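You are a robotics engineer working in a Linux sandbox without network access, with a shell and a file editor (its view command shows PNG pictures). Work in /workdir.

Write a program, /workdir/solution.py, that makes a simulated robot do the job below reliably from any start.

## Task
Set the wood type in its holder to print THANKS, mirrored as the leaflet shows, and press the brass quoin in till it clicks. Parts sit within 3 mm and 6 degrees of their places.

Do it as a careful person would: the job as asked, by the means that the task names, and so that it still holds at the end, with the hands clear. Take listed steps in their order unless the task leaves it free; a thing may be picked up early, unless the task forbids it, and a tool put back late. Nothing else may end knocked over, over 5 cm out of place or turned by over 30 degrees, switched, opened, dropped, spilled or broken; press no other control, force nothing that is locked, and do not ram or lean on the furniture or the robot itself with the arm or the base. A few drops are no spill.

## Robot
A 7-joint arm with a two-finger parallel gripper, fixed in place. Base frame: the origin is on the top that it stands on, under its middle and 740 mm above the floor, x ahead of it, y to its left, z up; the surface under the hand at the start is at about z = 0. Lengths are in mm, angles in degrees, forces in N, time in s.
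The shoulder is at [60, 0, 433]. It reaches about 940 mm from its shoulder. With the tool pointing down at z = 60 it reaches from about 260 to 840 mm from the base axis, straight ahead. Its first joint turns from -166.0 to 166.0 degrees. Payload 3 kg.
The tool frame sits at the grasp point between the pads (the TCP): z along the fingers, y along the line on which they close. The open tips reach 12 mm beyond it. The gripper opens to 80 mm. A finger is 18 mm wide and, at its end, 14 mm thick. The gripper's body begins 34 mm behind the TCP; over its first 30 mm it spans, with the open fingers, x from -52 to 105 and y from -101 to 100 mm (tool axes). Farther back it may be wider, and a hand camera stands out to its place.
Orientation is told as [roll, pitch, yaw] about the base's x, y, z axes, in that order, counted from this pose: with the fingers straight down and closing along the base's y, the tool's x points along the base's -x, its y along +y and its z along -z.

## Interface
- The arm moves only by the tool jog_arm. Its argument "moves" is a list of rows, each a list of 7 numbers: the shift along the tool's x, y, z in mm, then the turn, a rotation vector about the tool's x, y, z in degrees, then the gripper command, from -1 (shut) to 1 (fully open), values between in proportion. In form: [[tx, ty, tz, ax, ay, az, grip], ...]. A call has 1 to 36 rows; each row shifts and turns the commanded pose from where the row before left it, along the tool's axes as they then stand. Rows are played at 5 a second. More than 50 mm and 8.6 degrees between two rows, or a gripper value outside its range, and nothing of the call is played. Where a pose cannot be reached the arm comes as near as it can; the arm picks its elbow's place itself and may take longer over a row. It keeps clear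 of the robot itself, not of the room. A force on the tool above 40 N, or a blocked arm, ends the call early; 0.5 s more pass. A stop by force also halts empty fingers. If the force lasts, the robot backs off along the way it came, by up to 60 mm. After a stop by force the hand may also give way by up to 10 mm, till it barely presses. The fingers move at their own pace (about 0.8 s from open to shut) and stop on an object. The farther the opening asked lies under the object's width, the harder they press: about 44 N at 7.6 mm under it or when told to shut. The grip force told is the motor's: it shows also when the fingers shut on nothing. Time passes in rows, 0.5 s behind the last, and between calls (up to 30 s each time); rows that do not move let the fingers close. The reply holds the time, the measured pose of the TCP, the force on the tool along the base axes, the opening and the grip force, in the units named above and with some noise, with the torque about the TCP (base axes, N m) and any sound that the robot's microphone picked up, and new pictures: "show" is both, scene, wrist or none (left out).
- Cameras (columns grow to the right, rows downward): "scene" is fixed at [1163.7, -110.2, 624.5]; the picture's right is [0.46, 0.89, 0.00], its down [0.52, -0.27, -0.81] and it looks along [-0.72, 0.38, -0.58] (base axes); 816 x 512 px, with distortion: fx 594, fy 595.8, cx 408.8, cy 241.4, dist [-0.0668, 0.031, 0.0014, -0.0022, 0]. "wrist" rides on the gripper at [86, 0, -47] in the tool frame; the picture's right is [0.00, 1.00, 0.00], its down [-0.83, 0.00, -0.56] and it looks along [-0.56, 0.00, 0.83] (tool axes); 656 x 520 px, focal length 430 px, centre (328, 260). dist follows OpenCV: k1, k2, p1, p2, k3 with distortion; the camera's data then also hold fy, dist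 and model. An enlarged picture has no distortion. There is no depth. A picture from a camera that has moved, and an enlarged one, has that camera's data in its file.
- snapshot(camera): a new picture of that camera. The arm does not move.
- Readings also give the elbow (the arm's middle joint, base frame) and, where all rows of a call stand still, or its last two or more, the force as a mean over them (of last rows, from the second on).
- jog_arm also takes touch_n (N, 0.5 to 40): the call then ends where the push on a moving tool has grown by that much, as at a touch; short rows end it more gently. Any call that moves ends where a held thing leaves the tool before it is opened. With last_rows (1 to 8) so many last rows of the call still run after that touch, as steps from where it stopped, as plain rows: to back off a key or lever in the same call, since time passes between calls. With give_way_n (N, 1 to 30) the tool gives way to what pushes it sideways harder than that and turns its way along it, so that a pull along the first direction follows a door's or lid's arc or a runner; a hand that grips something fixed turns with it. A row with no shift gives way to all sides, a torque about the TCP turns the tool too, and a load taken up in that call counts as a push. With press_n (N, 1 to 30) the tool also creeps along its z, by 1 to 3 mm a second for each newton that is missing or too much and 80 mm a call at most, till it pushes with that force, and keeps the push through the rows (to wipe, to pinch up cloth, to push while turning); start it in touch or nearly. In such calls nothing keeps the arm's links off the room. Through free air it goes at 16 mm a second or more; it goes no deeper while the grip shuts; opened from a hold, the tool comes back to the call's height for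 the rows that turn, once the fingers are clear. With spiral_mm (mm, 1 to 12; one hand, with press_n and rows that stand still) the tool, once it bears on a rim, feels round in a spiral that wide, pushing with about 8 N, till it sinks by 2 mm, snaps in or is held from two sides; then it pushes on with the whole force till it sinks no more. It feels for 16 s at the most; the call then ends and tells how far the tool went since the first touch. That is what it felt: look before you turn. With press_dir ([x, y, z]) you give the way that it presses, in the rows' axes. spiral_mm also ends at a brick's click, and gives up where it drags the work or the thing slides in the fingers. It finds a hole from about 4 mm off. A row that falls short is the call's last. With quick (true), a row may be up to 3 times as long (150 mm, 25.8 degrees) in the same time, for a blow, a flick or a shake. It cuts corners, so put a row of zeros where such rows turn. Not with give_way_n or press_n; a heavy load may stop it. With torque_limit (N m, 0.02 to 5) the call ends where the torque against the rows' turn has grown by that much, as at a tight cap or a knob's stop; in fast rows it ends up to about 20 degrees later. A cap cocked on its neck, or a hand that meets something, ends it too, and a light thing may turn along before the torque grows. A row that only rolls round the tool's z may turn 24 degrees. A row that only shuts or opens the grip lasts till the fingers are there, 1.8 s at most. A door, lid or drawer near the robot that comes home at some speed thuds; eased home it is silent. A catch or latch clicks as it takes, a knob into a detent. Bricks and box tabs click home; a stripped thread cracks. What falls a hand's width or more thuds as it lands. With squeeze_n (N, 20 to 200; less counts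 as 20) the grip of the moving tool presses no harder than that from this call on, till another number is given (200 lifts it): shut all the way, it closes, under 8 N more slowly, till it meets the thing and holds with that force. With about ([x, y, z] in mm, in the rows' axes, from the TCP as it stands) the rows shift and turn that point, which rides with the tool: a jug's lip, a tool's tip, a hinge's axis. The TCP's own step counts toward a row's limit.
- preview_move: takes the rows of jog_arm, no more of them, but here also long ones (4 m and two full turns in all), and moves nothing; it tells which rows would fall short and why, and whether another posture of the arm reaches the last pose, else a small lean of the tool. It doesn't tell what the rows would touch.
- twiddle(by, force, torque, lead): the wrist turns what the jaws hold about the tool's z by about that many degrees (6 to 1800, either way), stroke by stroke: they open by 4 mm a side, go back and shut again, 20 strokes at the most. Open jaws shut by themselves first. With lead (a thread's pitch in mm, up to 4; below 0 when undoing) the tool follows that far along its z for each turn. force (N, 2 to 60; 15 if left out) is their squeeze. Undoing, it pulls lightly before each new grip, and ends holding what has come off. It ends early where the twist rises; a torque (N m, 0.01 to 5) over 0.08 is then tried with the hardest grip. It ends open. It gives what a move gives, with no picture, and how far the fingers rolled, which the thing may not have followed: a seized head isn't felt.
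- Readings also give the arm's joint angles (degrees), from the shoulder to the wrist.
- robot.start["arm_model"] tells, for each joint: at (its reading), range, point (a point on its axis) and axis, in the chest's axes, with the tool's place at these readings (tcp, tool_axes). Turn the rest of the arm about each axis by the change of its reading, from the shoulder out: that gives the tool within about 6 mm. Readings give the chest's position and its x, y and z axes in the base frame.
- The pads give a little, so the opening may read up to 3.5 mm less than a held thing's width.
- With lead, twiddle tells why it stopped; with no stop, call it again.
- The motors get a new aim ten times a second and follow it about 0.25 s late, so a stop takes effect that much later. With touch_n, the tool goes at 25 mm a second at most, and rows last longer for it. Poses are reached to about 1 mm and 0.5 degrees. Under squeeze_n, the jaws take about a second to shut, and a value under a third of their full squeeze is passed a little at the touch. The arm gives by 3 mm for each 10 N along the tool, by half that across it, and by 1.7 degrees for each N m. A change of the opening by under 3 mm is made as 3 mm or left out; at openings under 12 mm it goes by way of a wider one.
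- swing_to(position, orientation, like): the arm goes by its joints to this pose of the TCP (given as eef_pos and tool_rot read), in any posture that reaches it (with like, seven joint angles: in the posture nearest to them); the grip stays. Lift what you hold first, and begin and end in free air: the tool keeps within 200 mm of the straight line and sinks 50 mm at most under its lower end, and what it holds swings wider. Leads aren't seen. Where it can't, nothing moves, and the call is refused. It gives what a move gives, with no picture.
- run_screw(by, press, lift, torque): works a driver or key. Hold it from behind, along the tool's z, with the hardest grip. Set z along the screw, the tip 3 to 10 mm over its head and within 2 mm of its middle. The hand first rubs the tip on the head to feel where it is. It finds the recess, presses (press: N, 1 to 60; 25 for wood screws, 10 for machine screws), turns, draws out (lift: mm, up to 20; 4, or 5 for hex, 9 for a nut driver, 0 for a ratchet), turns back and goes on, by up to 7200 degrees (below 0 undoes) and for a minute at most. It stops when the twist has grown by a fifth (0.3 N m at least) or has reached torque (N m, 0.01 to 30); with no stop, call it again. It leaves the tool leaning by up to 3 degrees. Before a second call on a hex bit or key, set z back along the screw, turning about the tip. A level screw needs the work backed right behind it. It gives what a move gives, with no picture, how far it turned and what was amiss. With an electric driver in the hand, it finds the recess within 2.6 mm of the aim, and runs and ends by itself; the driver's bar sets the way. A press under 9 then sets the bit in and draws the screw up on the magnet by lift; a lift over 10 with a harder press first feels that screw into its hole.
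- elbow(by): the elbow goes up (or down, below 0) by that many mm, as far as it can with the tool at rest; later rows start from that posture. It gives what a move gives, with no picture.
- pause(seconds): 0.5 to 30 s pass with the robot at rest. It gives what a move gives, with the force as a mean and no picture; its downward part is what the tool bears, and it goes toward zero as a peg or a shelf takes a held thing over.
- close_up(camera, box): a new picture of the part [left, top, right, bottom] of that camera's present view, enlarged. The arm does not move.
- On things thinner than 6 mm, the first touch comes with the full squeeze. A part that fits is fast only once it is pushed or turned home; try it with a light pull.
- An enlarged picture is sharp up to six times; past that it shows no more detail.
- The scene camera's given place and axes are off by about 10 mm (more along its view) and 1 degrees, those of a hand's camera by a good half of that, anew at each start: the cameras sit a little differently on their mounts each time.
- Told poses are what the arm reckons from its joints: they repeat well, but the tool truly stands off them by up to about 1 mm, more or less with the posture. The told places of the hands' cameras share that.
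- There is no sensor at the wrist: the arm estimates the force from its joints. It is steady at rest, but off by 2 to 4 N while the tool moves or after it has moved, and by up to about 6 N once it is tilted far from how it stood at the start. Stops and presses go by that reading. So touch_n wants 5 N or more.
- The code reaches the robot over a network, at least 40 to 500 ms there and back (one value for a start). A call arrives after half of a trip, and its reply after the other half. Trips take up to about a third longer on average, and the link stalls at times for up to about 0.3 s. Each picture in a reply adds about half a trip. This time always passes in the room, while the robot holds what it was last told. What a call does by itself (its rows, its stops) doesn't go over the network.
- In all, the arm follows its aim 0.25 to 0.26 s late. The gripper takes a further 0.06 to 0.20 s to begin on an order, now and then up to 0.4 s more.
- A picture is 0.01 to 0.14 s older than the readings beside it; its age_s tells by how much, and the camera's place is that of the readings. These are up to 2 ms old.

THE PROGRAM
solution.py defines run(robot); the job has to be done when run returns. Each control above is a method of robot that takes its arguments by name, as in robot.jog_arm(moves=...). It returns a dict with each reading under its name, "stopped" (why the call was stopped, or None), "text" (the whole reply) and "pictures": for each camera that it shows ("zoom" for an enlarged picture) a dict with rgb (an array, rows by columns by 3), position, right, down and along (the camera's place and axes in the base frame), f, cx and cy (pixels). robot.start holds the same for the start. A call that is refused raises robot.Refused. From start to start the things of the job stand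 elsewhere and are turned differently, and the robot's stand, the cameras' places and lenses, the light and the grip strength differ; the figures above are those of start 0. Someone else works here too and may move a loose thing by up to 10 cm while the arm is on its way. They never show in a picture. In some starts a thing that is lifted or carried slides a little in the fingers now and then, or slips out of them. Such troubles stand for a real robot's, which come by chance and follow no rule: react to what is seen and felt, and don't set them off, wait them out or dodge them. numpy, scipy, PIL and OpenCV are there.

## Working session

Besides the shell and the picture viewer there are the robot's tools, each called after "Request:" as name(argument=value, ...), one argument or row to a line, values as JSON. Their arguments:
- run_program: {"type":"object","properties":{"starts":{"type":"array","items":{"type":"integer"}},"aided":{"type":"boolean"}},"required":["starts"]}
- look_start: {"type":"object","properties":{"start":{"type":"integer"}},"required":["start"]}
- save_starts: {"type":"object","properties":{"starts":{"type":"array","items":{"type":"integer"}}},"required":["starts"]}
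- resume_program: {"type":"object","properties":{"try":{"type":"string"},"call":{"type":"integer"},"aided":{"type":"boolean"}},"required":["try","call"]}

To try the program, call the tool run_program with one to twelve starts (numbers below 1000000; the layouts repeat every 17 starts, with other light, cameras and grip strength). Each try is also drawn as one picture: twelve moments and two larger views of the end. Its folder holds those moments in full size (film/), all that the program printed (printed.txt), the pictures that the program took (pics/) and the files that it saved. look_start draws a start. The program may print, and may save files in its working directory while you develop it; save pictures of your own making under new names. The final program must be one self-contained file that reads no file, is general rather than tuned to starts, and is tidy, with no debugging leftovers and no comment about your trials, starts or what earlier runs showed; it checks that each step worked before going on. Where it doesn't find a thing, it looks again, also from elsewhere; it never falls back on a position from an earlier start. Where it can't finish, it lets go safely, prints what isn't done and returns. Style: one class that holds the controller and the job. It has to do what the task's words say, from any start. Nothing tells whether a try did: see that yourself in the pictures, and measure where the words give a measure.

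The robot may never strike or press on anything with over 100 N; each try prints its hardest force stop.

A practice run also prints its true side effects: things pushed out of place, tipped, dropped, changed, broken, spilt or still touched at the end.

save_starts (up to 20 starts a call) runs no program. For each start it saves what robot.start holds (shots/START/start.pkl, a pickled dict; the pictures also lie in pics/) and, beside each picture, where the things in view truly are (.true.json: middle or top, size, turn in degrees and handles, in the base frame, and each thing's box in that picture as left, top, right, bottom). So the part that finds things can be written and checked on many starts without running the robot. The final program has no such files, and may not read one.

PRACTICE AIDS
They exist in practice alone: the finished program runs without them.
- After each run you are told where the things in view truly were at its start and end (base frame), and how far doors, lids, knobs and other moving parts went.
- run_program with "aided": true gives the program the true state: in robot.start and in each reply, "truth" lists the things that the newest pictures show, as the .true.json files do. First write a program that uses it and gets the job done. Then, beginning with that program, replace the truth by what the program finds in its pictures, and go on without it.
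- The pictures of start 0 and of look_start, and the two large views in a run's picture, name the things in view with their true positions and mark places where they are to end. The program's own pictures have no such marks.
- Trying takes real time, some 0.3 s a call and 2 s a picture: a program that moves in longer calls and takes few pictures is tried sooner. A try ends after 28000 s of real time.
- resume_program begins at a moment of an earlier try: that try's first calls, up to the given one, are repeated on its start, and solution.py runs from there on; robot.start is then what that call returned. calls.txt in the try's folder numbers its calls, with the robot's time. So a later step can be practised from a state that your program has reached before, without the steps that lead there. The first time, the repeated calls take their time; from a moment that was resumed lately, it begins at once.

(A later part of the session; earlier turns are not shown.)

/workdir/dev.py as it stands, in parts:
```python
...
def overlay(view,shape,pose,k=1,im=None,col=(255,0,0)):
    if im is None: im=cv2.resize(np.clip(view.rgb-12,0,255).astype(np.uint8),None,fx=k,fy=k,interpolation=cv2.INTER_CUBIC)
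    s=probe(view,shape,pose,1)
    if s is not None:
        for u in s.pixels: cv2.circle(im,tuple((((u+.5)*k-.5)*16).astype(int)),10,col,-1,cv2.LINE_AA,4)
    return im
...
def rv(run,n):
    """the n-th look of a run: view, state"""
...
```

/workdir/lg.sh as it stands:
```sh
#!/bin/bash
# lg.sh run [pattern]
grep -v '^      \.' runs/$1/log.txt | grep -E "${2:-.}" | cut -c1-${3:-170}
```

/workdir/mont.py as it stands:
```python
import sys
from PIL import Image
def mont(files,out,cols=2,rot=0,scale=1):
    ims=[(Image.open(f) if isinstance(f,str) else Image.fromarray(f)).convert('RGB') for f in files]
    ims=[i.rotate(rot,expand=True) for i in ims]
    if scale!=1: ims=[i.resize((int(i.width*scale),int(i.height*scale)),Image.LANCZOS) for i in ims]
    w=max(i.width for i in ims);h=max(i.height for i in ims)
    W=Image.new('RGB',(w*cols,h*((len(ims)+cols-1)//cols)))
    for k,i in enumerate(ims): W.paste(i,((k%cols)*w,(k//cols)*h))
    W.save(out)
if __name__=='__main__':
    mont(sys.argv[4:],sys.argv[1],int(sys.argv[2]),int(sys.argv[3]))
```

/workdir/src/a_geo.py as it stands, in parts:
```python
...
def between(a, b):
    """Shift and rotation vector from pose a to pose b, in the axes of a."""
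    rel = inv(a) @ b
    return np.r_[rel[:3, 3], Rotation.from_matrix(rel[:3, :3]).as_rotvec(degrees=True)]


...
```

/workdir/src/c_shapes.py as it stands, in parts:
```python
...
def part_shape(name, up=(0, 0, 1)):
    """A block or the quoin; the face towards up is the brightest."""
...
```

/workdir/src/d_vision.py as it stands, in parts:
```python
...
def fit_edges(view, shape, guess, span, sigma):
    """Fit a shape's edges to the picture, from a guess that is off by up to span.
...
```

```bash
cd /workdir && ls runs | tail -12; ./lg.sh 014_start103 . 150 | head -90; cat t_held.py
```

```text
011_start12
011_start14
011_start3
011_start5
012_start3
013_start3
014_start103
014_start106
014_start108
014_start109
014_start3
014_start5
2s p0 leaflet 0.91 <717.1 -7.2 0.0 y-40.0>
2s p0   holder 0.81 <525.0 -167.5 0.0 y-102.5>
18s p1   holder 0.81 <507.5 -175.0 0.0 y-101.3>
18s p1 cal 0.73 0.18 [-0.0 1.8 -11.2 -0.5 0.0 0.0] <515.1 -175.3 0.0 y-101.2>
23s p2 cal 0.84 1.14 [0.2 -8.6 -16.8 0.3 0.0 0.1] <498.1 -168.6 0.0 y-101.3>
28s p3 cal 0.75 1.51 [3.3 0.5 -16.7 0.1 -0.0 0.1] <508.3 -169.4 0.0 y-101.3>
34s p4 cal 0.92 1.60 [3.1 1.1 -16.9 0.3 -0.0 -0.0] <508.3 -169.3 0.0 y-101.1>
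40s p5 cal 0.90 1.63 [3.3 0.5 -17.1 0.2 0.0 0.0] <508.3 -168.8 0.0 y-101.2>
40s p5 leaflet 0.89 <695.8 -14.2 0.0 y-39.0>
40s p5   part A 0.91 0.93 <357.6 3.1 6.0 y-23.8> 0.03
40s p5   part T 0.91 0.89 <329.9 -77.2 6.2 y-12.8> 0.02
40s p5   part E 0.91 0.89 <260.4 -51.8 5.9 y-21.0> 0.03
40s p5   part N 0.89 0.95 <288.0 28.7 5.1 y-13.9> 0.04
40s p5   part K 0.86 0.93 <677.3 -335.6 5.9 y-37.5> 0.01
40s p5   part Y 0.83 0.90 <747.5 -379.6 5.2 y-29.8> 0.01
48s p6   holder 0.72 <508.3 -168.8 0.0 y-101.3>
48s p6   holder fit 0.82 615 [0.4 0.5 -0.1 -0.0 0.0 0.1]
48s p6 plan T 0 0.00 2 [0.0 0.0 22.5 360.0 0.0] pick [329.9 -77.2 28.7 -12.8] put [493.9 -244.3 34.4 -101.2]
56s p7   hover fit 1.00 160 [0.3 2.1 -0.1 -0.0 0.0 0.1] <330.7 -75.3 6.1 y-12.6> 0.08
60s p7   at pick [-0.6 0.4 -0.2 0.1 -0.2 0.0]
68s p8   held fit 0.59 103 [-1.3 -0.1 3.4 -0.0 -0.6 0.0]
68s p8   holder fit 0.85 291 [-0.7 -1.2 -0.6 -0.0 0.0 -0.0]
68s p8 SETBACK the T has slid too far in the fingers
68s p8 set down T [493.1 -332.6 20.3 -90.0 -2.0 0.0] 0.55
75s p8    ! stopped in row 8: touch  F [0.9, 0.8, 3.2] w 41.30
82s p9   holder 0.79 <507.7 -168.4 0.0 y-101.3>
82s p9   holder fit 0.81 604 [-0.3 0.7 -0.2 -0.0 0.0 0.0]
87s p10   part T 0.92 0.75 <492.5 -334.0 3.1 y-90.0> 0.05
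87s p10   part Y 0.57 0.09 <510.8 -329.2 6.0 y138.3> 0.00
87s p10   part A 0.56 0.14 <508.5 -269.8 6.2 y-115.9> 0.00
87s p10   part A 0.56 0.14 <508.5 -269.8 6.2 y-115.9> 0.00
87s p10   part A 0.55 0.02 <532.8 -186.3 5.1 y-74.5> 0.01
87s p10 plan T 0 0.00 2 [0.0 0.0 22.5 180.0 0.0] pick [492.5 -334.0 25.6 90.0] put [493.5 -243.3 34.3 78.8]
99s p11   hover fit 0.92 160 [1.2 0.4 -2.8 -0.0 -0.0 0.1] <492.9 -335.3 0.3 y-89.9> 0.08
103s p11   at pick [0.2 0.4 -0.2 0.1 -0.1 -0.0]
109s p12   held fit 0.82 105 [2.2 0.2 3.1 0.0 -0.4 0.0]
109s p12   holder fit 0.90 274 [0.4 -0.1 -0.1 0.0 0.0 0.0]
109s p12 SETBACK the T has slid too far in the fingers
109s p12 set down T [492.8 -329.2 20.2 90.0 1.0 0.0] 0.48
117s p12    ! stopped in row 8: touch  F [0.2, 0.2, 1.9] w 41.30
124s p13   holder 0.73 <508.2 -168.6 0.0 y-101.3>
124s p13   holder fit 0.83 604 [0.4 0.8 -0.2 -0.0 0.0 0.1]
128s p14   part T 0.95 0.77 <492.5 -329.9 5.0 y-89.3> 0.08
128s p14   part H 0.89 0.91 <623.5 -405.7 5.7 y-30.5> 0.08
128s p14   part N 0.57 0.57 <675.8 -336.3 6.4 y-38.1> 6.52
128s p14   part Y 0.55 0.07 <510.7 -334.4 6.1 y39.2> 0.00
128s p14 plan T 0 0.00 2 [0.0 0.0 22.5 180.0 0.0] pick [492.5 -329.9 27.5 90.7] put [494.1 -244.2 34.3 78.8]
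136s p15   hover fit 0.92 160 [-0.9 0.7 -4.5 -0.0 0.0 0.5] <493.2 -328.9 0.5 y-88.8> 0.07
139s p15   at pick [0.2 -0.4 0.5 -0.3 0.3 -0.0]
145s p16   held fit 0.77 104 [3.3 -0.1 3.0 -0.0 -0.1 -0.0]
145s p16   holder fit 0.93 283 [-0.2 -0.9 -0.1 0.0 0.0 -0.0]
145s p16 SETBACK the T has slid too far in the fingers
145s p16 set down T [493.1 -328.5 20.3 90.0 -2.0 0.0] 0.26
153s p16    ! stopped in row 7: touch  F [-0.3, 1.1, 0.9] w 41.30
160s p17   holder 0.72 <508.1 -168.8 0.0 y-101.3>
160s p17   holder fit 0.84 604 [0.3 0.8 0.1 -0.0 0.0 0.1]
164s p18   part T 0.94 0.76 <492.7 -328.6 6.1 y-90.1> 0.09
164s p18   part H 0.90 0.91 <623.7 -405.5 5.6 y-30.6> 0.05
164s p18   part N 0.56 0.59 <676.4 -336.1 6.0 y142.3> 6.48
164s p18   part Y 0.55 0.09 <511.2 -335.0 5.9 y39.3> 0.01
164s p18 plan T 0 0.00 2 [0.0 0.0 22.5 180.0 0.0] pick [492.7 -328.6 28.6 89.9] put [494.0 -244.2 34.6 78.8]
172s p19   hover fit 0.92 160 [-0.6 0.6 -6.0 0.0 -0.1 -0.1] <493.3 -328.0 0.1 y-90.1> 0.21
175s p19   at pick [0.7 0.6 -0.8 0.2 0.1 -0.2]
181s p20   held fit 0.82 105 [3.2 0.1 3.6 0.0 -0.7 0.0]
181s p20   holder fit 0.91 268 [-0.2 -0.8 -0.2 0.0 -0.0 -0.0]
181s p20 SETBACK the T has slid too far in the fingers
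181s p20 set down T [492.9 -328.4 20.2 90.0 1.0 0.0] 0.97
189s p20    ! stopped in row 8: touch  F [-1.7, 1.6, 1.0] w 41.30
196s p21   holder 0.72 <508.1 -168.8 0.0 y-101.3>
196s p21   holder fit 0.84 604 [0.3 0.7 -0.2 -0.0 0.0 0.1]
201s p22   part T 0.95 0.79 <493.2 -330.0 4.8 y-89.4> 0.06
201s p22   part H 0.89 0.92 <623.8 -405.7 5.6 y-30.6> 0.06
201s p22   part N 0.56 0.59 <676.5 -336.2 5.4 y142.1> 5.93
201s p22 plan T 0 0.00 2 [0.0 0.0 22.5 360.0 0.0] pick [493.2 -330.0 27.3 -89.4] put [493.8 -244.3 34.3 -101.2]
213s p23   hover fit 0.96 160 [-0.6 -0.4 -4.8 -0.0 0.2 -0.2] <492.8 -329.4 0.0 y-89.6> 0.09
216s p23   at pick [-0.6 0.4 -0.3 0.3 -0.1 -0.0]
223s p24   held fit 0.74 104 [-1.9 -0.2 3.4 -0.0 0.0 0.0]
223s p24   holder fit 0.85 293 [-0.5 -1.3 -0.2 -0.0 0.0 -0.0]
223s p24 SETBACK the T has slid too far in the fingers
223s p24 set down T [493.2 -333.1 20.3 -90.0 -2.0 0.0] 0.73
230s p24    ! stopped in row 7: touch  F [-0.5, 0.5, 1.5] w 41.30
238s p25   holder 0.77 <507.5 -168.5 0.0 y-101.3>
238s p25   holder fit 0.82 604 [-0.2 0.7 -0.2 -0.0 0.0 0.1]
242s p26   part T 0.90 0.81 <492.2 -334.0 3.2 y-90.2> 0.06
242s p26   part Y 0.56 0.09 <509.0 -339.9 6.3 y34.9> 0.01
242s p26   part A 0.55 0.03 <533.1 -184.9 5.4 y-72.0> 0.01
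242s p26 plan T 0 0.00 2 [0.0 0.0 22.5 360.0 0.0] pick [492.2 -334.0 25.7 -90.2] put [493.3 -243.5 34.3 -101.2]
249s p27   hover fit 0.91 160 [0.5 0.2 -3.4 0.0 0.1 0.5] <492.4 -334.5 -0.2 y-89.8> 0.19
252s p27   at pick [0.2 0.4 0.4 -0.3 -0.2 0.2]
258s p28   held fit 0.79 104 [-2.7 -0.1 3.1 0.0 -0.0 -0.0]
from dev import *
import sys,re
S={n:part_shape(n) for n in WIDTH}
ims=[]
for run in sys.argv[1:]:
    first=None
    for n in sorted(int(f[-7:-4]) for f in glob.glob(f'runs/{run}/v*.pkl')):
        st=pickle.load(open(f'runs/{run}/v{n:03d}.pkl','rb'))
        if not st['held']: first=None; continue
        if first is None: first=st['held']['pose']
        v,st=rv(run,n); name=st.held['name']; guess=st.hand@first
        f0=fit_edges(v,S[name],guess,(0,)*6,(.15,.7,.15,.01,.01,.01))
        f1=fit_edges(v,S[name],guess,(6,0,6,0,12,0),(3,.7,3,.01,5,.01))
        print(run[-7:],n,name[0],f0.count,'H0 %.2f'%f0.support,between(guess,f0.pose)[:3].round(1),'H1 %.2f'%f1.support,between(guess,f1.pose)[[0,1,2,4]].round(1))
```

```bash
cd /workdir && ./lg.sh 014_start109 'held|off|depth|slid|SETBACK|row H|plan|holder fit' 150 | head -70; ls runs/014_start103 | head -20; cat runs/014_start103/printed.txt | head -30
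```

```text
44s p6   holder fit 0.91 602 [0.1 0.3 -0.2 0.0 0.0 0.4]
44s p6 plan T 0 0.00 2 [0.0 0.0 22.5 180.0 0.0] pick [337.4 -77.6 28.9 148.4] put [531.2 -198.7 34.3 30.4]
63s p8   held fit 0.90 70 [0.2 -0.8 -0.5 0.0 -1.1 0.0]
63s p8   holder fit 0.79 214 [-0.8 -0.8 -0.1 0.0 -0.0 -0.1]
63s p8   off [-3.6 0.0 58.6 0.1 0.1 0.4]
67s p9   held fit 0.99 70 [0.1 0.1 -0.6 0.0 -1.2 0.0]
67s p9   holder fit 0.55 115 [-0.0 -0.5 -0.1 -0.0 0.0 0.0]
67s p9   off [-3.9 0.7 12.8 -0.0 -0.4 -0.1]
70s p10   held fit 0.99 70 [0.1 -0.0 -0.6 0.0 -1.2 0.0]
70s p10   holder fit 0.51 113 [-0.2 -0.2 -0.1 0.0 0.0 0.2]
70s p10   off [-3.4 0.1 13.0 -0.3 0.2 -0.2]
71s p10   depth [-3.1 -0.2 7.5 -0.2 0.2 -0.3]
73s p10   depth [-3.3 -0.1 0.9 0.1 0.1 0.1]
75s p10   slid [-1.9 0.1 1.1 0.1 0.2 0.2]
82s p11   holder fit 0.78 609 [0.9 1.4 -0.2 -0.0 0.0 0.4]
87s p12   holder fit 0.83 607 [-0.1 0.7 -0.1 -0.0 0.0 0.5]
91s p13 plan T 0 0.00 2 [0.0 0.0 22.5 180.0 0.0] pick [533.8 -197.1 34.8 31.2] put [531.8 -199.1 34.4 30.5]
107s p15   held fit 0.91 70 [-0.0 -0.7 -1.0 0.0 -1.9 0.0]
107s p15   holder fit 0.81 212 [-0.5 -1.3 -0.2 0.0 -0.0 -0.2]
107s p15   off [-3.9 1.6 57.7 -0.1 -0.1 0.2]
111s p16   held fit 0.94 70 [0.0 0.0 -0.8 0.0 -1.5 0.0]
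111s p16   holder fit 0.55 116 [-0.3 -0.9 -0.1 -0.0 0.0 0.1]
111s p16   off [-3.5 1.0 13.6 -0.1 -0.1 0.0]
114s p17   held fit 0.94 70 [0.1 0.0 -0.8 0.0 -1.6 0.0]
114s p17   holder fit 0.51 113 [0.3 0.3 -0.2 -0.0 0.0 0.1]
114s p17   off [-3.8 -0.0 12.4 -0.1 -0.1 -0.1]
116s p17   depth [-3.2 -0.8 1.4 0.5 0.2 -0.1]
118s p17   slid [0.7 -0.4 1.3 -0.4 0.0 -0.2]
124s p18   holder fit 0.86 609 [0.6 1.1 -0.0 -0.0 0.0 0.4]
129s p19 plan H 0 0.00 2 [0.0 0.0 22.5 180.0 0.0] pick [670.3 -367.9 29.0 -42.3] put [553.9 -185.3 34.5 30.4]
149s p21   held fit 0.92 84 [0.3 -0.6 -0.7 0.0 -2.1 -0.0]
149s p21   holder fit 0.89 288 [-0.7 -0.6 -0.0 -0.0 -0.0 -0.0]
149s p21   off [-3.7 0.2 59.0 -0.1 0.1 -0.1]
154s p22   held fit 0.67 94 [6.5 -0.1 1.1 0.0 -6.6 0.0]
154s p22   holder fit 0.52 160 [-0.2 -0.2 -0.2 -0.0 0.0 0.0]
154s p22   off [2.8 1.2 14.7 0.2 -6.6 0.2]
156s p23   held fit 0.73 86 [-1.5 -0.0 -0.3 0.0 0.9 0.0]
156s p23   holder fit 0.51 173 [0.1 -0.2 0.1 -0.0 -0.0 0.1]
156s p23   off [-3.3 -0.3 12.5 -0.1 -0.4 0.1]
158s p23   depth [-2.6 -0.2 1.9 0.1 0.0 0.1]
160s p23   slid [1.4 0.0 2.0 -0.2 0.1 -0.3]
167s p24   holder fit 0.75 675 [0.5 1.1 -0.4 -0.0 0.0 0.4]
167s p24   row H 0.89 [-4.4 0.0 -0.1 -0.1 -0.4 0.4]
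173s p25   holder fit 0.75 673 [0.1 0.4 -0.3 -0.0 0.0 0.4]
173s p25   row H 0.97 [-4.4 -0.1 -0.4 -0.1 0.2 0.8]
176s p26 plan H 0 0.00 2 [0.0 0.0 22.5 360.0 0.0] pick [557.4 -182.9 33.3 30.8] put [554.3 -185.6 34.2 30.4]
192s p28   held fit 0.84 84 [-0.2 0.7 -0.7 -0.0 2.0 0.0]
192s p28   holder fit 0.89 288 [-0.5 -1.2 0.1 -0.0 -0.0 0.0]
192s p28   off [-3.7 -0.0 58.1 -0.1 -0.1 0.4]
196s p29   held fit 0.65 95 [-5.9 0.0 0.6 -0.0 7.1 0.0]
196s p29   holder fit 0.58 160 [0.0 -0.2 0.4 -0.0 -0.0 0.1]
196s p29   off [2.3 0.9 14.0 0.0 -6.8 -0.2]
198s p30   held fit 0.72 93 [-1.6 0.4 0.4 -0.0 0.8 0.0]
198s p30   holder fit 0.58 172 [0.0 -0.2 0.1 -0.0 -0.0 0.1]
198s p30   off [-3.9 -0.5 12.9 0.2 -0.4 0.3]
200s p30   depth [-3.0 -0.5 1.4 0.3 0.1 -0.3]
202s p30   slid [1.0 -0.3 1.2 -0.2 0.3 -0.2]
209s p31   holder fit 0.73 675 [0.7 0.9 0.0 -0.0 0.0 0.4]
215s p32   holder fit 0.75 673 [-0.4 0.8 0.1 -0.0 0.0 0.4]
219s p33 plan H 0 0.00 2 [0.0 0.0 22.5 360.0 0.0] pick [558.1 -182.9 33.6 30.7] put [554.4 -185.7 34.6 30.4]
235s p35   held fit 0.80 85 [-1.0 0.7 -0.6 -0.0 2.0 0.0]
235s p35   holder fit 0.89 283 [-0.4 -1.1 -0.3 -0.0 -0.0 -0.1]
235s p35   off [-3.2 1.0 57.9 0.1 0.2 0.6]
240s p36   held fit 0.67 95 [-5.9 0.2 0.5 -0.0 6.4 0.0]
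240s p36   holder fit 0.55 160 [0.2 -0.3 0.2 0.0 -0.0 0.1]
240s p36   off [1.3 0.6 13.1 0.1 -6.3 0.0]
242s p37   held fit 0.66 93 [-1.5 0.1 0.6 -0.0 0.1 0.0]
242s p37   holder fit 0.47 170 [-0.2 -0.0 -0.0 -0.0 -0.0 0.1]
242s p37 SETBACK the holder is not where it was
251s p39   holder fit 0.71 487 [-5.3 1.1 -0.3 0.0 -0.0 0.4]
calls.txt
film
film.png
log.txt
o006.jpg
o007.jpg
o008.jpg
o009.jpg
o011.jpg
o012.jpg
o013.jpg
o015.jpg
o016.jpg
o017.jpg
o019.jpg
o020.jpg
o021.jpg
o023.jpg
o024.jpg
o025.jpg
Setback: the T has slid too far in the fingers.
Setback: the T has slid too far in the fingers.
Setback: the T has slid too far in the fingers.
Setback: the T has slid too far in the fingers.
Setback: the T has slid too far in the fingers.
Setback: the T has slid too far in the fingers.
Setback: the T has slid too far in the fingers.
Setback: the T has slid too far in the fingers.
Setback: the T has slid too far in the fingers.
Setback: the T has slid too far in the fingers.
Setback: the T has slid too far in the fingers.
Setback: the T has slid too far in the fingers.
Setback: the T has slid too far in the fingers.
Setback: the T has slid too far in the fingers.
Not done: the T is not set, the H is not set, the A is not set, the N is not set, the K is not set, the S is not set, the quoin is not set, the quoin has not clicked
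```

```bash
cd /workdir && grep -n -B3 -A3 'stopped in row' runs/014_start103/log.txt | cut -c1-150 | head -40; grep -n -A4 'at pick' runs/014_start103/log.txt | cut -c1-150 | head -14; python3 -c "
from dev import *
ims=[cv2.imread(f'runs/014_start103/o{n:03d}.jpg') for n in (7,8,11,12)]
im=np.vstack([np.hstack(ims[:2]),np.hstack(ims[2:])]); cv2.imwrite('/tmp/a.png',cv2.resize(im,None,fx=.7,fy=.7,interpolation=cv2.INTER_AREA))"
```

```text
49-      . 71.8 [493.4, -332.6, 68.5] [-0.1, -2.2, -89.5] F[0.4, 1.7, 1.2] w41.3 g25.7 q[-15, 43, -18, 122, 34, 19, 29]
50-      . 73.0 [493.5, -332.9, 37.9] [-0.1, -2.2, -90.0] F[-0.4, 0.7, 1.3] w41.3 g24.1 q[-17, 48, -16, 119, 36, 16, 28]
51-      . 75.2 [493.6, -333.3, 22.4] [-0.1, -2.2, -90.0] F[0.9, 0.8, 3.2] w41.3 g24.8 q[-18, 50, -14, 117, 36, 15, 28]
52:75s p8    ! stopped in row 8: touch  F [0.9, 0.8, 3.2] w 41.30
53-      . 76.9 [493.5, -333.3, 22.4] [-0.1, -2.2, -90.0] F[0.9, 1.0, 2.2] w52.3 g0.1 q[-18, 50, -14, 117, 36, 15, 28]
54-      . 78.1 [493.3, -333.2, 41.7] [-0.1, -2.2, -90.0] F[-0.1, 1.0, -0.7] w52.3 g0.0 q[-17, 47, -16, 119, 35, 17, 28]
55-      . 79.3 [493.7, -333.2, 80.4] [-0.1, -2.2, -90.0] F[-0.2, 0.6, -0.5] w52.3 g0.0 q[-14, 42, -19, 122, 33, 20, 30]
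--
84-      . 113.2 [493.0, -328.3, 67.9] [0.1, 0.8, 89.9] F[0.1, -0.5, 1.1] w41.3 g24.2 q[-51, 41, 11, 122, -26, 18, -108]
85-      . 114.4 [493.0, -329.2, 38.7] [-0.3, 1.1, 89.8] F[0.1, 0.3, 1.7] w41.3 g25.1 q[-49, 46, 8, 120, -27, 15, -107]
86-      . 116.6 [493.3, -329.3, 22.9] [-0.1, 1.1, 90.2] F[0.2, 0.2, 1.9] w41.3 g24.8 q[-48, 48, 8, 118, -27, 14, -107]
87:117s p12    ! stopped in row 8: touch  F [0.2, 0.2, 1.9] w 41.30
88-      . 118.2 [493.3, -329.3, 22.8] [-0.1, 1.1, 90.2] F[0.2, 0.1, 1.0] w52.3 g0.1 q[-48, 48, 8, 118, -27, 14, -107]
89-      . 119.5 [493.4, -328.9, 42.9] [-0.1, 1.1, 90.2] F[-0.3, 1.4, -1.1] w52.3 g0.1 q[-49, 45, 9, 120, -27, 16, -107]
90-      . 120.8 [493.3, -329.4, 81.2] [-0.1, 1.1, 90.2] F[-0.8, 1.0, 0.2] w52.3 g0.1 q[-52, 40, 11, 123, -26, 19, -108]
--
118-      . 149.2 [493.1, -328.4, 68.7] [-0.4, -1.8, 89.9] F[-0.5, -0.3, 1.7] w41.3 g25.2 q[-50, 41, 10, 122, -16, 19, -117]
119-      . 150.5 [492.7, -329.0, 37.7] [0.2, -2.2, 90.4] F[-0.3, 0.4, 1.7] w41.3 g24.6 q[-49, 46, 9, 119, -17, 17, -116]
120-      . 152.6 [493.8, -329.0, 23.8] [0.1, -1.7, 89.9] F[-0.3, 1.1, 0.9] w41.3 g24.2 q[-48, 48, 8, 118, -18, 16, -115]
121:153s p16    ! stopped in row 7: touch  F [-0.3, 1.1, 0.9] w 41.30
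122-      . 154.3 [493.6, -328.1, 23.8] [0.1, -1.7, 89.9] F[-0.3, 0.8, 0.0] w52.3 g0.1 q[-48, 48, 8, 118, -18, 16, -115]
123-      . 155.5 [493.3, -328.4, 43.4] [0.1, -1.7, 89.9] F[0.4, 0.8, -1.5] w52.3 g0.1 q[-49, 45, 9, 120, -17, 17, -116]
124-      . 156.7 [493.5, -328.4, 81.7] [0.1, -1.7, 89.9] F[-0.5, 0.3, -0.2] w52.3 g0.0 q[-50, 39, 11, 123, -16, 20, -116]
--
152-      . 185.3 [493.6, -327.8, 68.0] [-0.1, 0.8, 89.8] F[0.2, 0.4, 0.7] w41.3 g25.1 q[-44, 41, 5, 123, -14, 16, -116]
153-      . 186.6 [492.4, -328.6, 37.7] [-0.1, 0.9, 90.3] F[0.0, 0.3, 1.1] w41.3 g24.7 q[-43, 45, 4, 121, -15, 14, -116]
154-      . 188.7 [493.6, -328.5, 22.2] [-0.3, 0.8, 90.0] F[-1.7, 1.6, 1.0] w41.3 g24.9 q[-43, 48, 4, 119, -15, 13, -115]
155:189s p20    ! stopped in row 8: touch  F [-1.7, 1.6, 1.0] w 41.30
156-      . 190.4 [493.6, -328.6, 22.2] [-0.3, 0.8, 90.0] F[-1.7, 1.7, 0.4] w52.3 g0.1 q[-43, 48, 4, 119, -15, 13, -115]
157-      . 191.8 [493.3, -328.4, 42.2] [-0.3, 0.8, 90.0] F[-0.5, -0.7, -0.3] w52.3 g0.0 q[-44, 45, 5, 121, -15, 14, -116]
158-      . 193.1 [493.6, -328.0, 79.8] [-0.3, 0.8, 90.0] F[-0.2, 0.1, 0.6] w52.3 g0.0 q[-45, 39, 6, 124, -15, 17, -116]
--
185-      . 227.0 [493.7, -333.1, 68.4] [-0.1, -1.9, -90.2] F[-0.7, 1.9, 0.0] w41.3 g24.6 q[-2, 48, -30, 119, 52, 25, 18]
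186-      . 228.2 [493.4, -332.9, 38.7] [0.3, -2.3, -89.7] F[0.1, 0.2, 1.5] w41.3 g24.5 q[-4, 52, -27, 117, 56, 23, 15]
187-      . 230.3 [492.9, -333.4, 22.3] [0.3, -1.7, -90.2] F[-0.5, 0.5, 1.5] w41.3 g24.8 q[-6, 54, -26, 115, 57, 23, 14]
188:230s p24    ! stopped in row 7: touch  F [-0.5, 0.5, 1.5] w 41.30
189-      . 232.0 [493.0, -333.4, 22.3] [-0.2, -1.8, -90.2] F[-0.2, 0.2, 0.1] w52.3 g0.0 q[-5, 54, -26, 115, 56, 23, 15]
190-      . 233.2 [493.6, -332.8, 41.6] [-0.2, -1.8, -90.2] F[0.0, 1.1, -0.6] w52.3 g0.0 q[-4, 52, -28, 117, 55, 24, 16]
191-      . 234.5 [492.7, -333.1, 80.2] [0.0, -1.9, -90.1] F[1.0, 0.1, 0.8] w52.3 g0.0 q[-1, 46, -31, 120, 52, 26, 18]
--
39:60s p7   at pick [-0.6 0.4 -0.2 0.1 -0.2 0.0]
40-      . 61.5 [330.2, -74.7, 28.3] [0.1, -0.2, -12.6] F[0.1, -0.1, 1.4] w41.3 g24.7 q[-21, 41, 8, 163, 12, -24, -14]
41-      . 62.9 [330.1, -75.1, 76.6] [0.1, -0.2, -12.6] F[-0.9, 0.6, -0.3] w41.3 g24.4 q[-21, 28, 8, 168, 13, -16, -14]
42-      . 66.5 [494.7, -241.1, 92.1] [-0.2, -0.1, -101.1] F[-1.1, 0.9, 0.8] w41.3 g24.7 q[-4, 36, -20, 131, 38, 18, 44]
43-      . 67.6 [494.7, -241.1, 92.1] [-0.2, -0.1, -101.1] F[-1.0, 0.7, 0.9] w41.3 g25.3 q[-4, 36, -20, 131, 38, 18, 44]
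--
74:103s p11   at pick [0.2 0.4 -0.2 0.1 -0.1 -0.0]
75-      . 104.5 [492.6, -335.1, 22.8] [0.0, -0.1, 90.1] F[0.1, 0.5, 1.7] w41.3 g24.8 q[-50, 49, 9, 118, -25, 16, -110]
76-      . 105.9 [492.3, -335.0, 71.2] [0.1, -0.1, 90.1] F[0.1, 0.4, 0.2] w41.3 g25.5 q[-52, 41, 12, 122, -24, 19, -111]
77-      . 107.9 [494.5, -239.6, 91.6] [0.0, 0.0, 78.8] F[0.1, -0.4, 0.6] w41.3 g24.6 q[-42, 34, 9, 133, -21, 14, -92]
78-      . 109.0 [494.4, -239.7, 91.6] [0.0, 0.0, 78.8] F[0.0, -0.2, 0.5] w41.3 g24.8 q[-42, 34, 9, 133, -22, 14, -92]
--
108:139s p15   at pick [0.2 -0.4 0.5 -0.3 0.3 -0.0]
109-      . 140.6 [493.6, -328.7, 23.5] [-0.3, 0.3, 91.2] F[0.5, 0.2, 1.5] w41.3 g24.8 q[-46, 48, 6, 119, -20, 14, -114]
```

View /tmp/a.png

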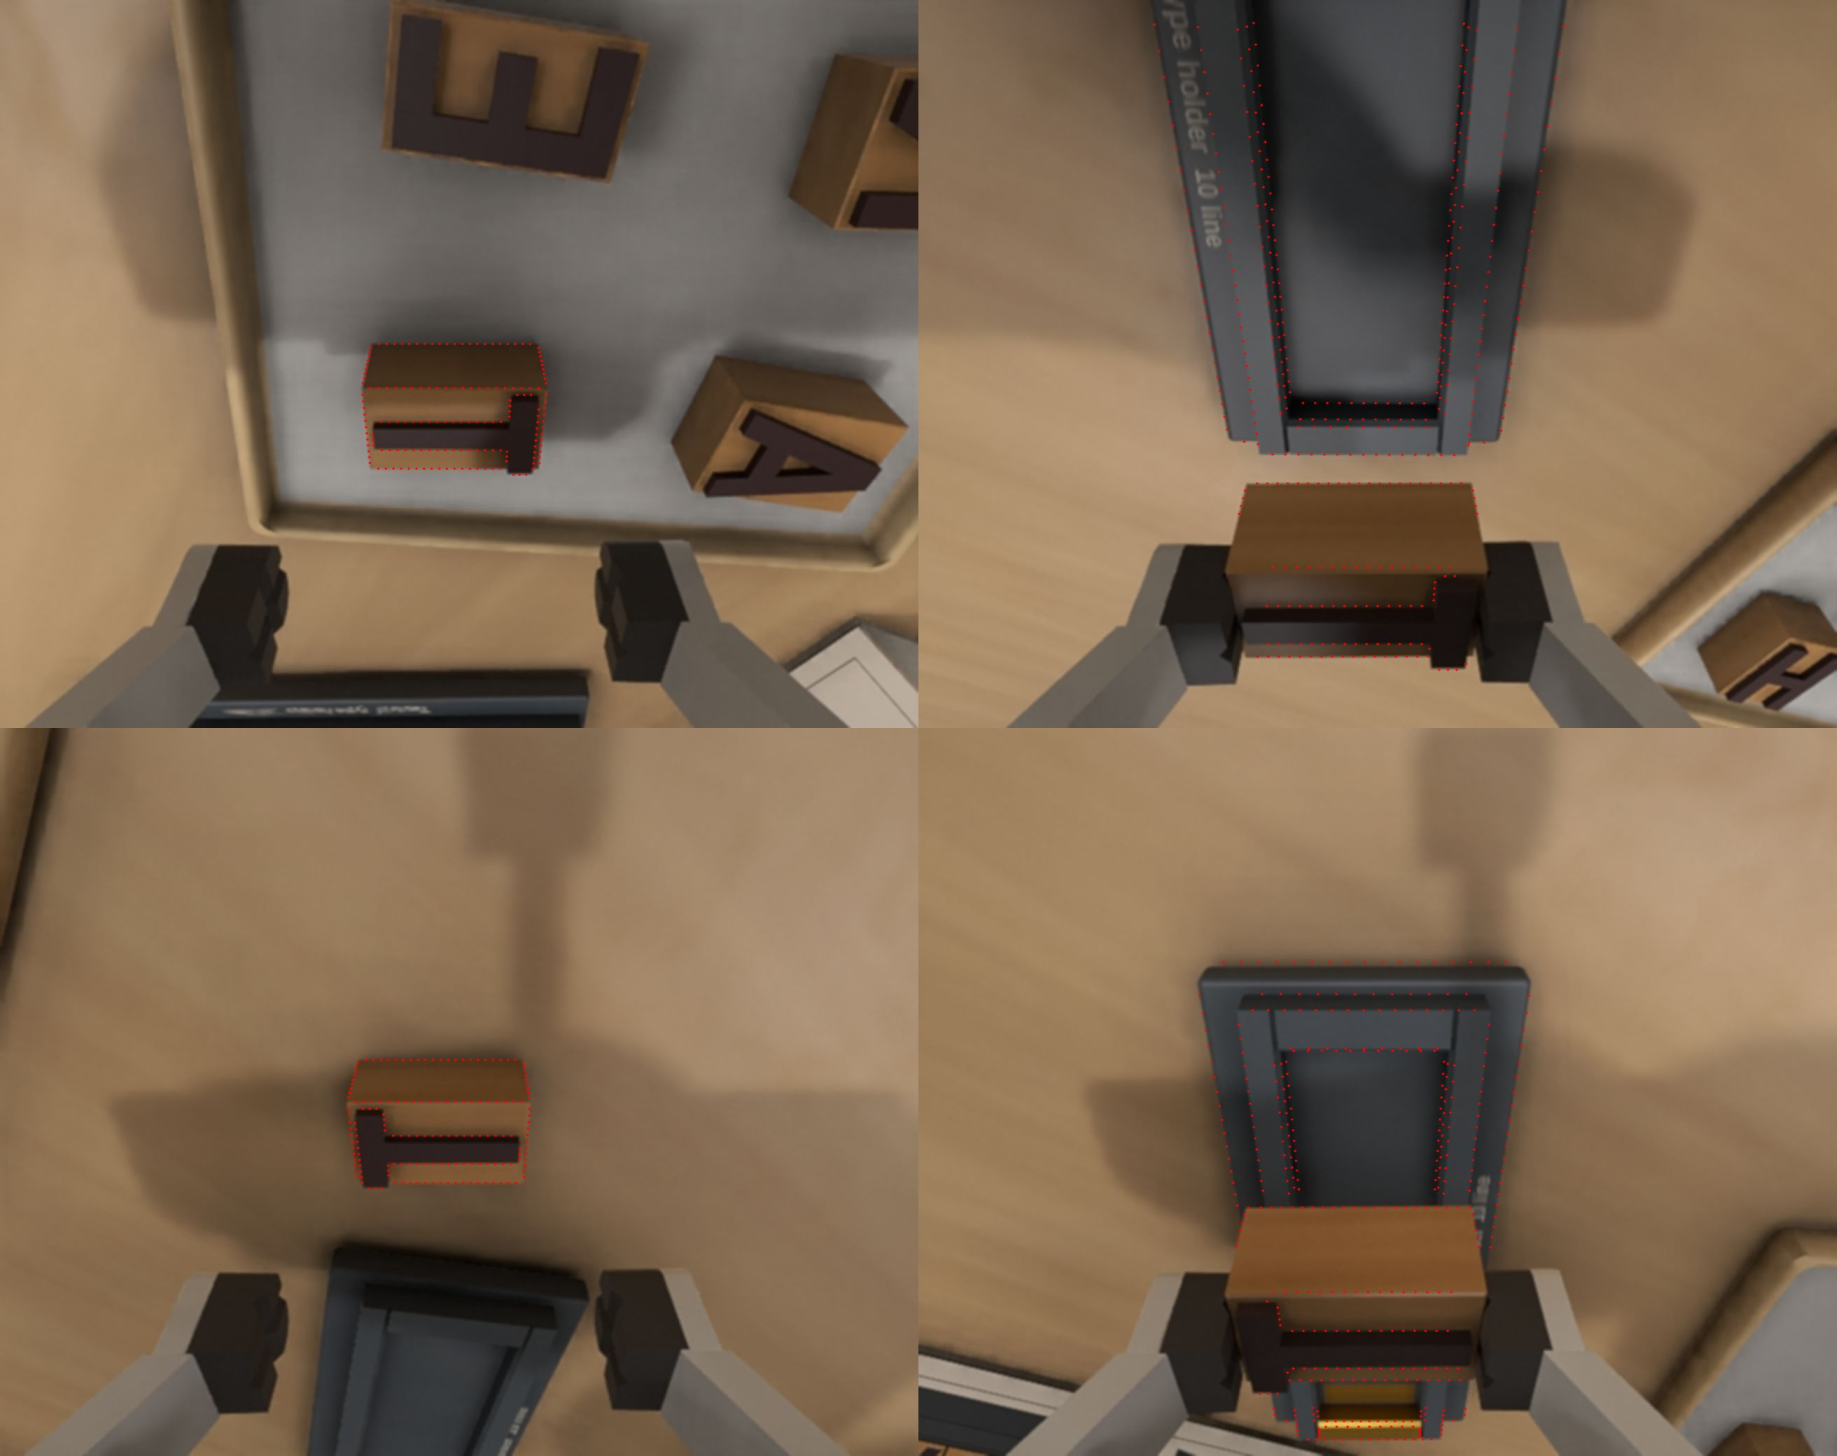

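```bash
cd /workdir && cat > /tmp/t.py <<'E'
from dev import *
ims=[]
for run,n in (('014_start103',8),('014_start103',12),('014_start103',16),('014_start109',8),('014_start5',8),('014_start108',8)):
    v,st=rv(run,n); name=st.held['name']; g=st.hand@st.held['pose']; S=part_shape(name)
    im=overlay(v,S,g,3)
    f=fit_edges(v,S,g,(0,)*6,(3,.7,3,.01,5,.01)); f2=fit_edges(v,S,g,(4,1,4,0,6,0),(5,2,5,1,8,1))
    print(run,n,between(np.eye(4),st.mount).round(1),'f',v.lens[0,0],'%.2f'%f.support,between(g,f.pose).round(1),'%.2f'%f2.support,between(g,f2.pose).round(1))
    im=overlay(v,S,f2.pose,3,im,(0,255,0))
    ims.append(im[900:1560,600:1400])
cv2.imwrite('/tmp/a.png',np.vstack([np.hstack(ims[:3]),np.hstack(ims[3:])])[...,::-1])
E
PYTHONPATH=. python3 /tmp/t.py; cat runs/014_start103/pics/$(ls runs/014_start103/pics | grep wrist.json | sed -n 3p); cat shots/0/pics/000_wrist.json
```

```text
{"position": [506.2, -173.3, 242.1], "right": [0.3631, 0.9317, 0.0008], "down": [0.9317, -0.3631, 0.0019], "along": [0.0021, -0.0, -1.0], "f": 429.5, "cx": 328.0, "cy": 260.0, "age_s": 0.014}{"position": [352.7, 324.8, 396.3], "right": [-0.0003, 1.0, 0.0004], "down": [0.8275, 0.0, 0.5614], "along": [0.5614, 0.0004, -0.8275], "f": 429.5, "cx": 328.0, "cy": 260.0, "age_s": 0.033}Traceback (most recent call last):
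  File "/tmp/t.py", line 1, in <module>
    from dev import *
  File "/workdir/dev.py", line 2, in <module>
    import numpy as np, cv2
ModuleNotFoundError: No module named 'cv2'
```

View /tmp/a.png

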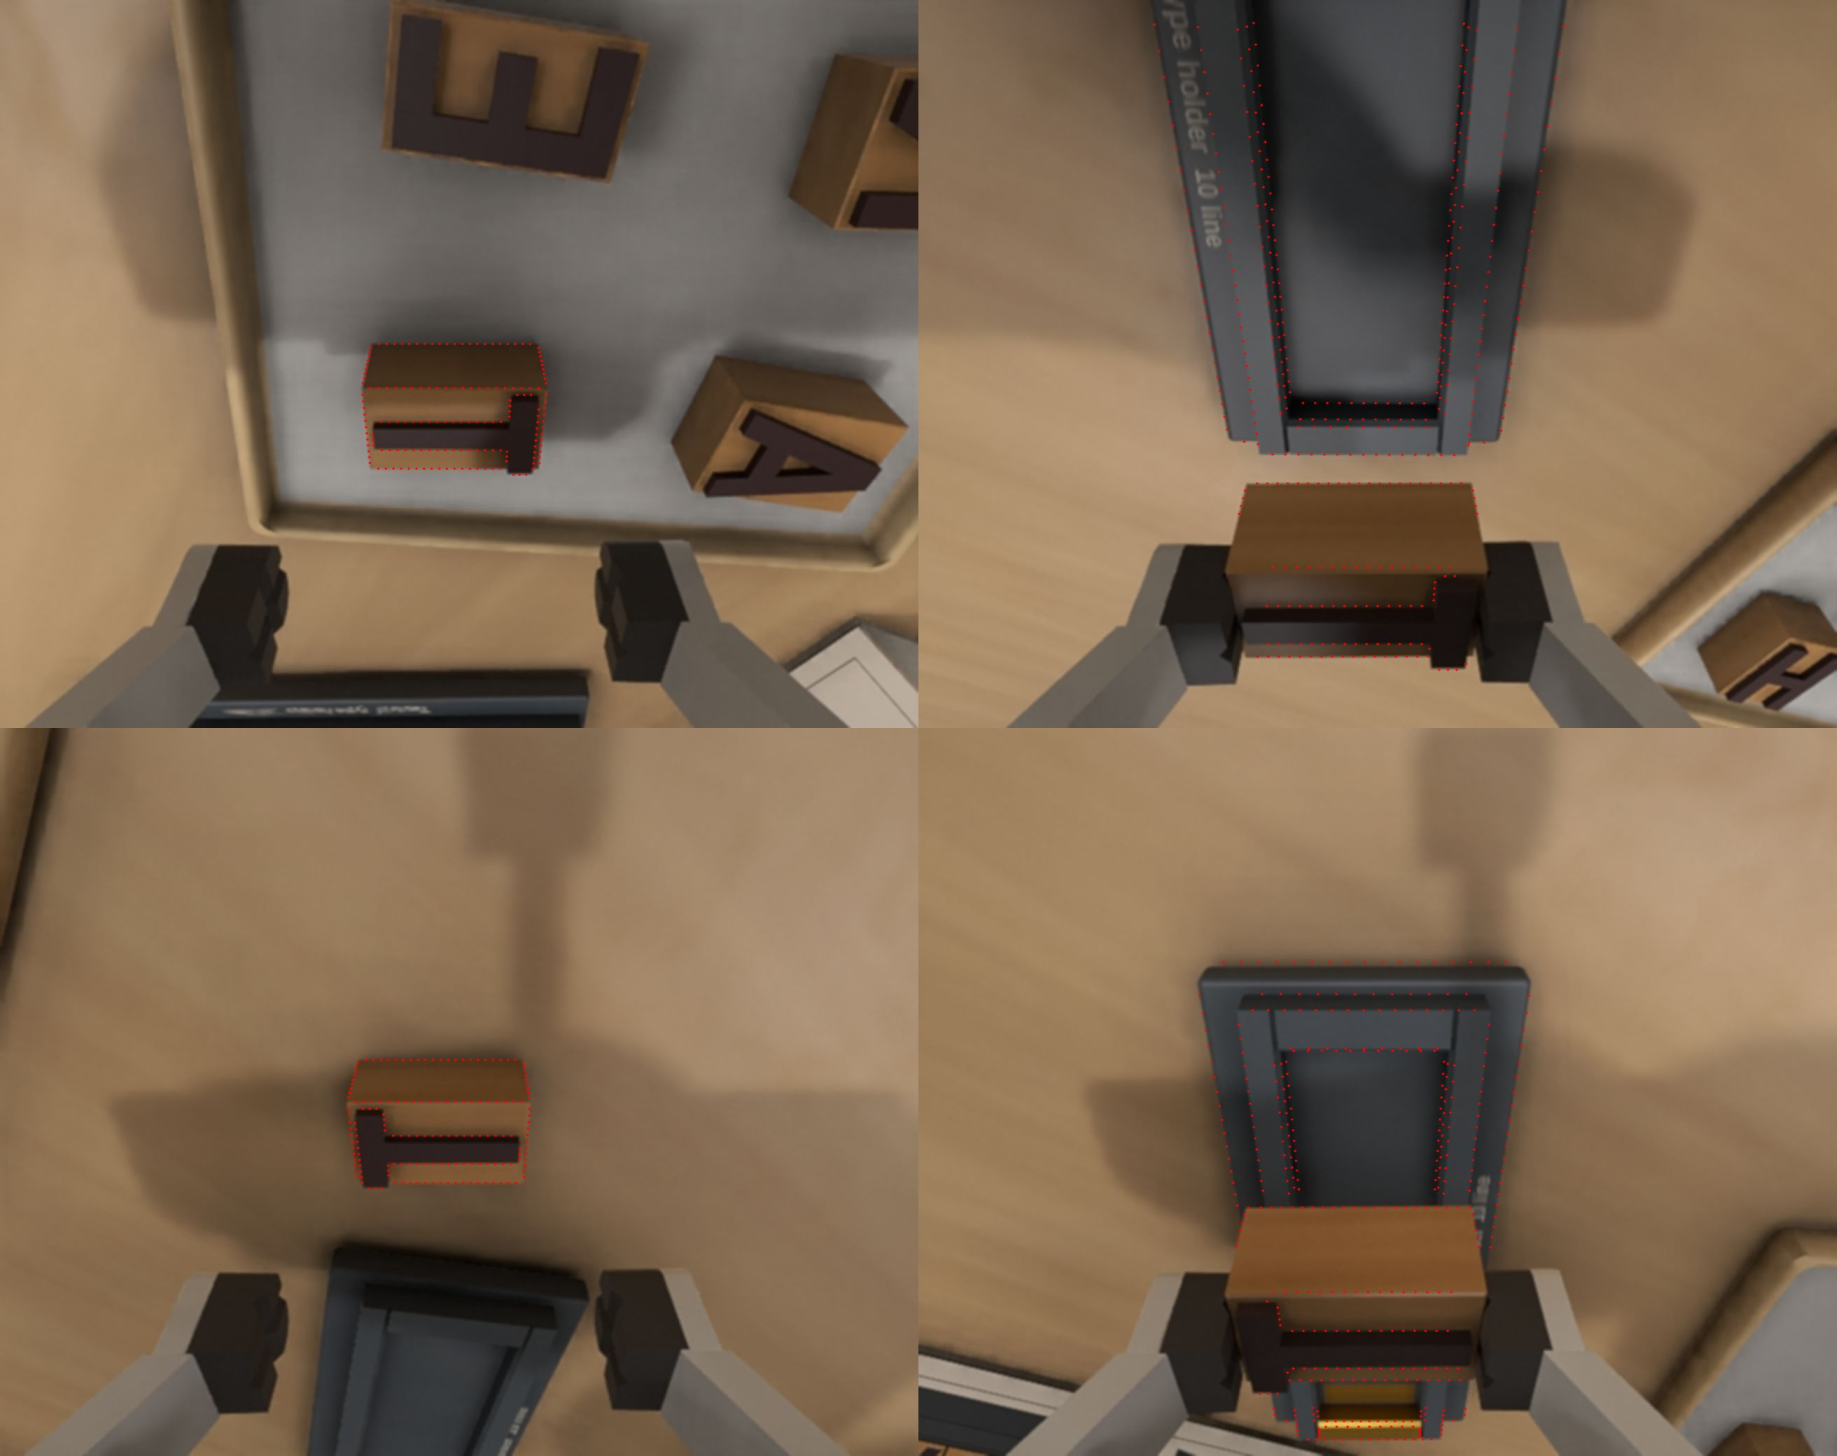

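```bash
cd /workdir && cp /tmp/t.py tt.py && python3 tt.py && python3 -c "
import cv2; im=cv2.imread('/tmp/a.png'); cv2.imwrite('/tmp/a.png',cv2.resize(im,None,fx=.75,fy=.75,interpolation=cv2.INTER_AREA))"
```

```text
014_start103 8 [  3.3   0.5 -17.1   0.2   0.    0. ] f 429.5 0.32 [-0.8 -0.1  3.1 -0.  -4.3  0. ] 0.65 [-1.9 -0.   3.8 -0.2  0.4  0. ]
014_start103 12 [  3.3   0.5 -17.1   0.2   0.    0. ] f 429.5 0.73 [ 2.2  0.2  3.1 -0.   0.3  0. ] 0.78 [ 2.4  0.2  2.8  0.3 -1.6  0.4]
014_start103 16 [  3.3   0.5 -17.1   0.2   0.    0. ] f 429.5 0.77 [ 3.3 -0.1  3.  -0.  -0.1 -0. ] 0.77 [ 3.4 -0.1  3.  -0.1 -0.1 -0.1]
014_start109 8 [ 3.6 -1.3 12.4  0.5 -0.2 -0.4] f 429.5 0.93 [ 0.2 -0.8 -0.5  0.  -1.1  0. ] 0.91 [ 0.2 -0.9 -0.4  0.  -1.1  0.2]
014_start5 8 [-0.6  3.5 11.6 -0.7 -0.3 -0. ] f 429.5 0.81 [ 0.1 -0.2 -0.7  0.  -1.3  0. ] 0.84 [ 0.1 -0.2 -0.7  0.3 -1.3 -0.2]
014_start108 8 [ 5.4 -8.4 -4.4 -0.4 -0.3 -0.2] f 429.5 0.72 [ 1.1 -0.3  0.1 -0.  -2.2 -0. ] 0.72 [ 1.3 -0.5  0.5 -0.4 -1.1  0.1]
```

View /tmp/a.png

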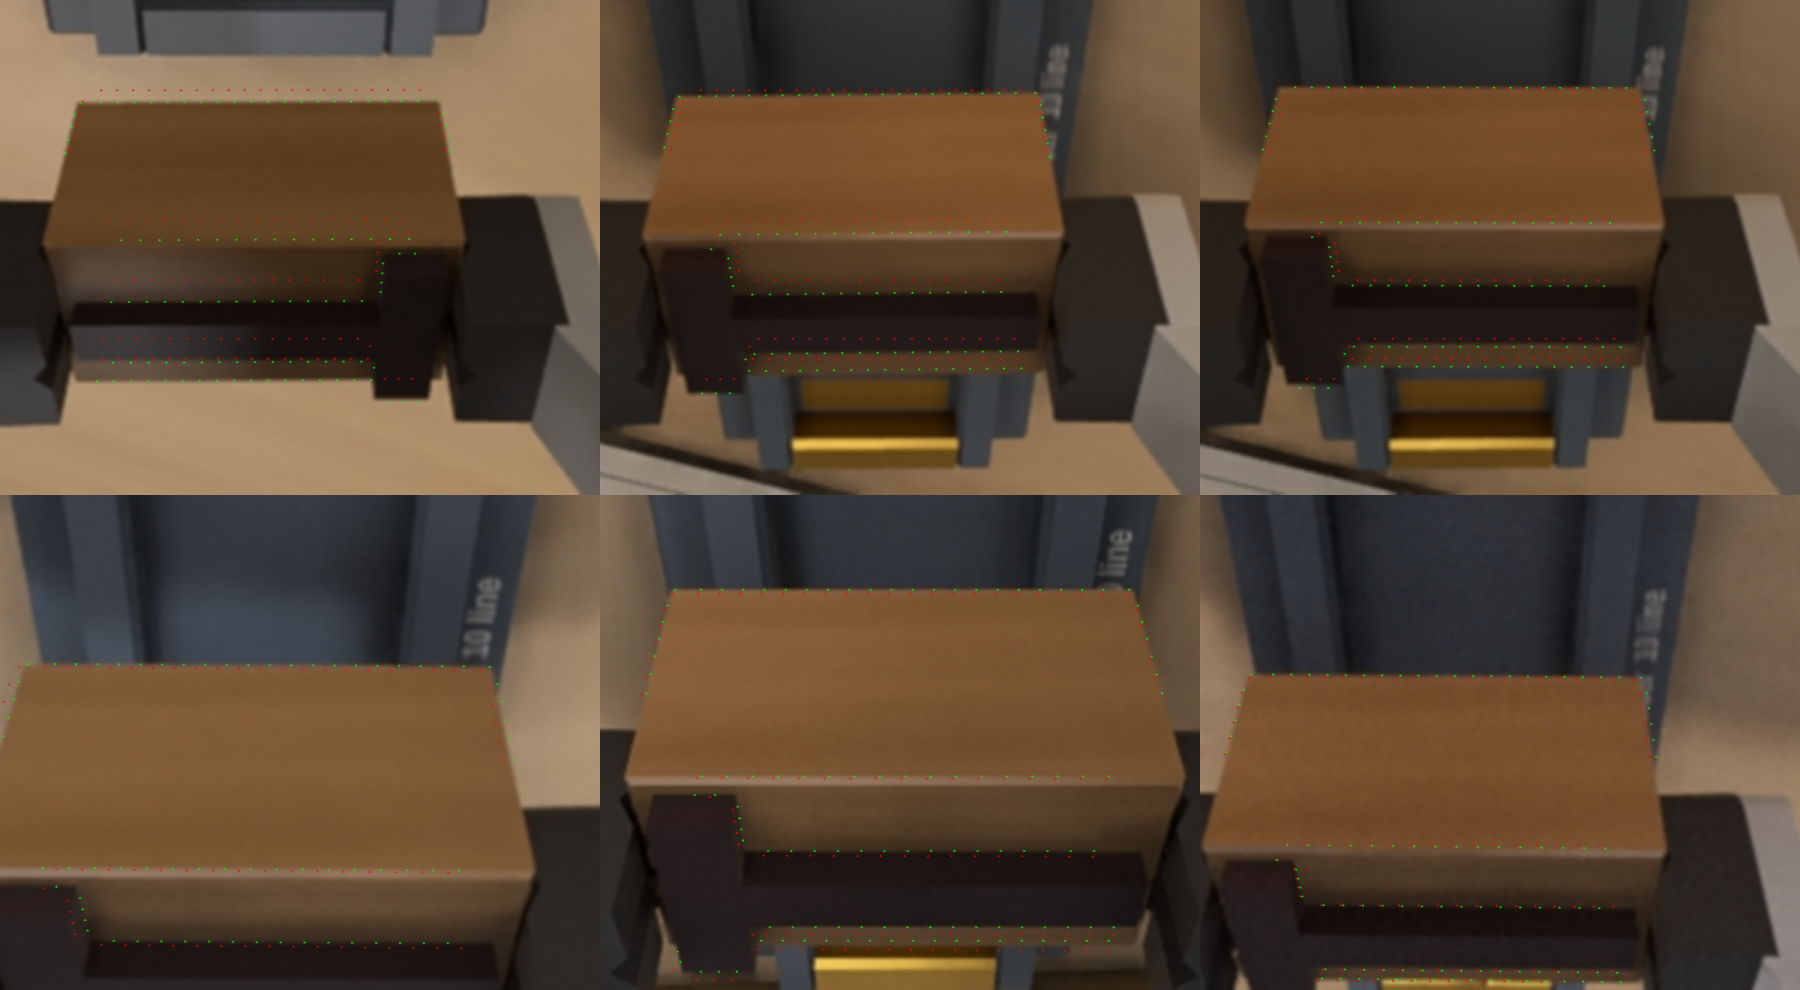

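Request:
save_starts(
  starts=[103,106,108,109],
)

```text
shots/103: start.pkl, pics/000_scene.true.json, pics/000_wrist.true.json
shots/106: start.pkl, pics/000_scene.true.json, pics/000_wrist.true.json
shots/108: start.pkl, pics/000_scene.true.json, pics/000_wrist.true.json
shots/109: start.pkl, pics/000_scene.true.json, pics/000_wrist.true.json
```

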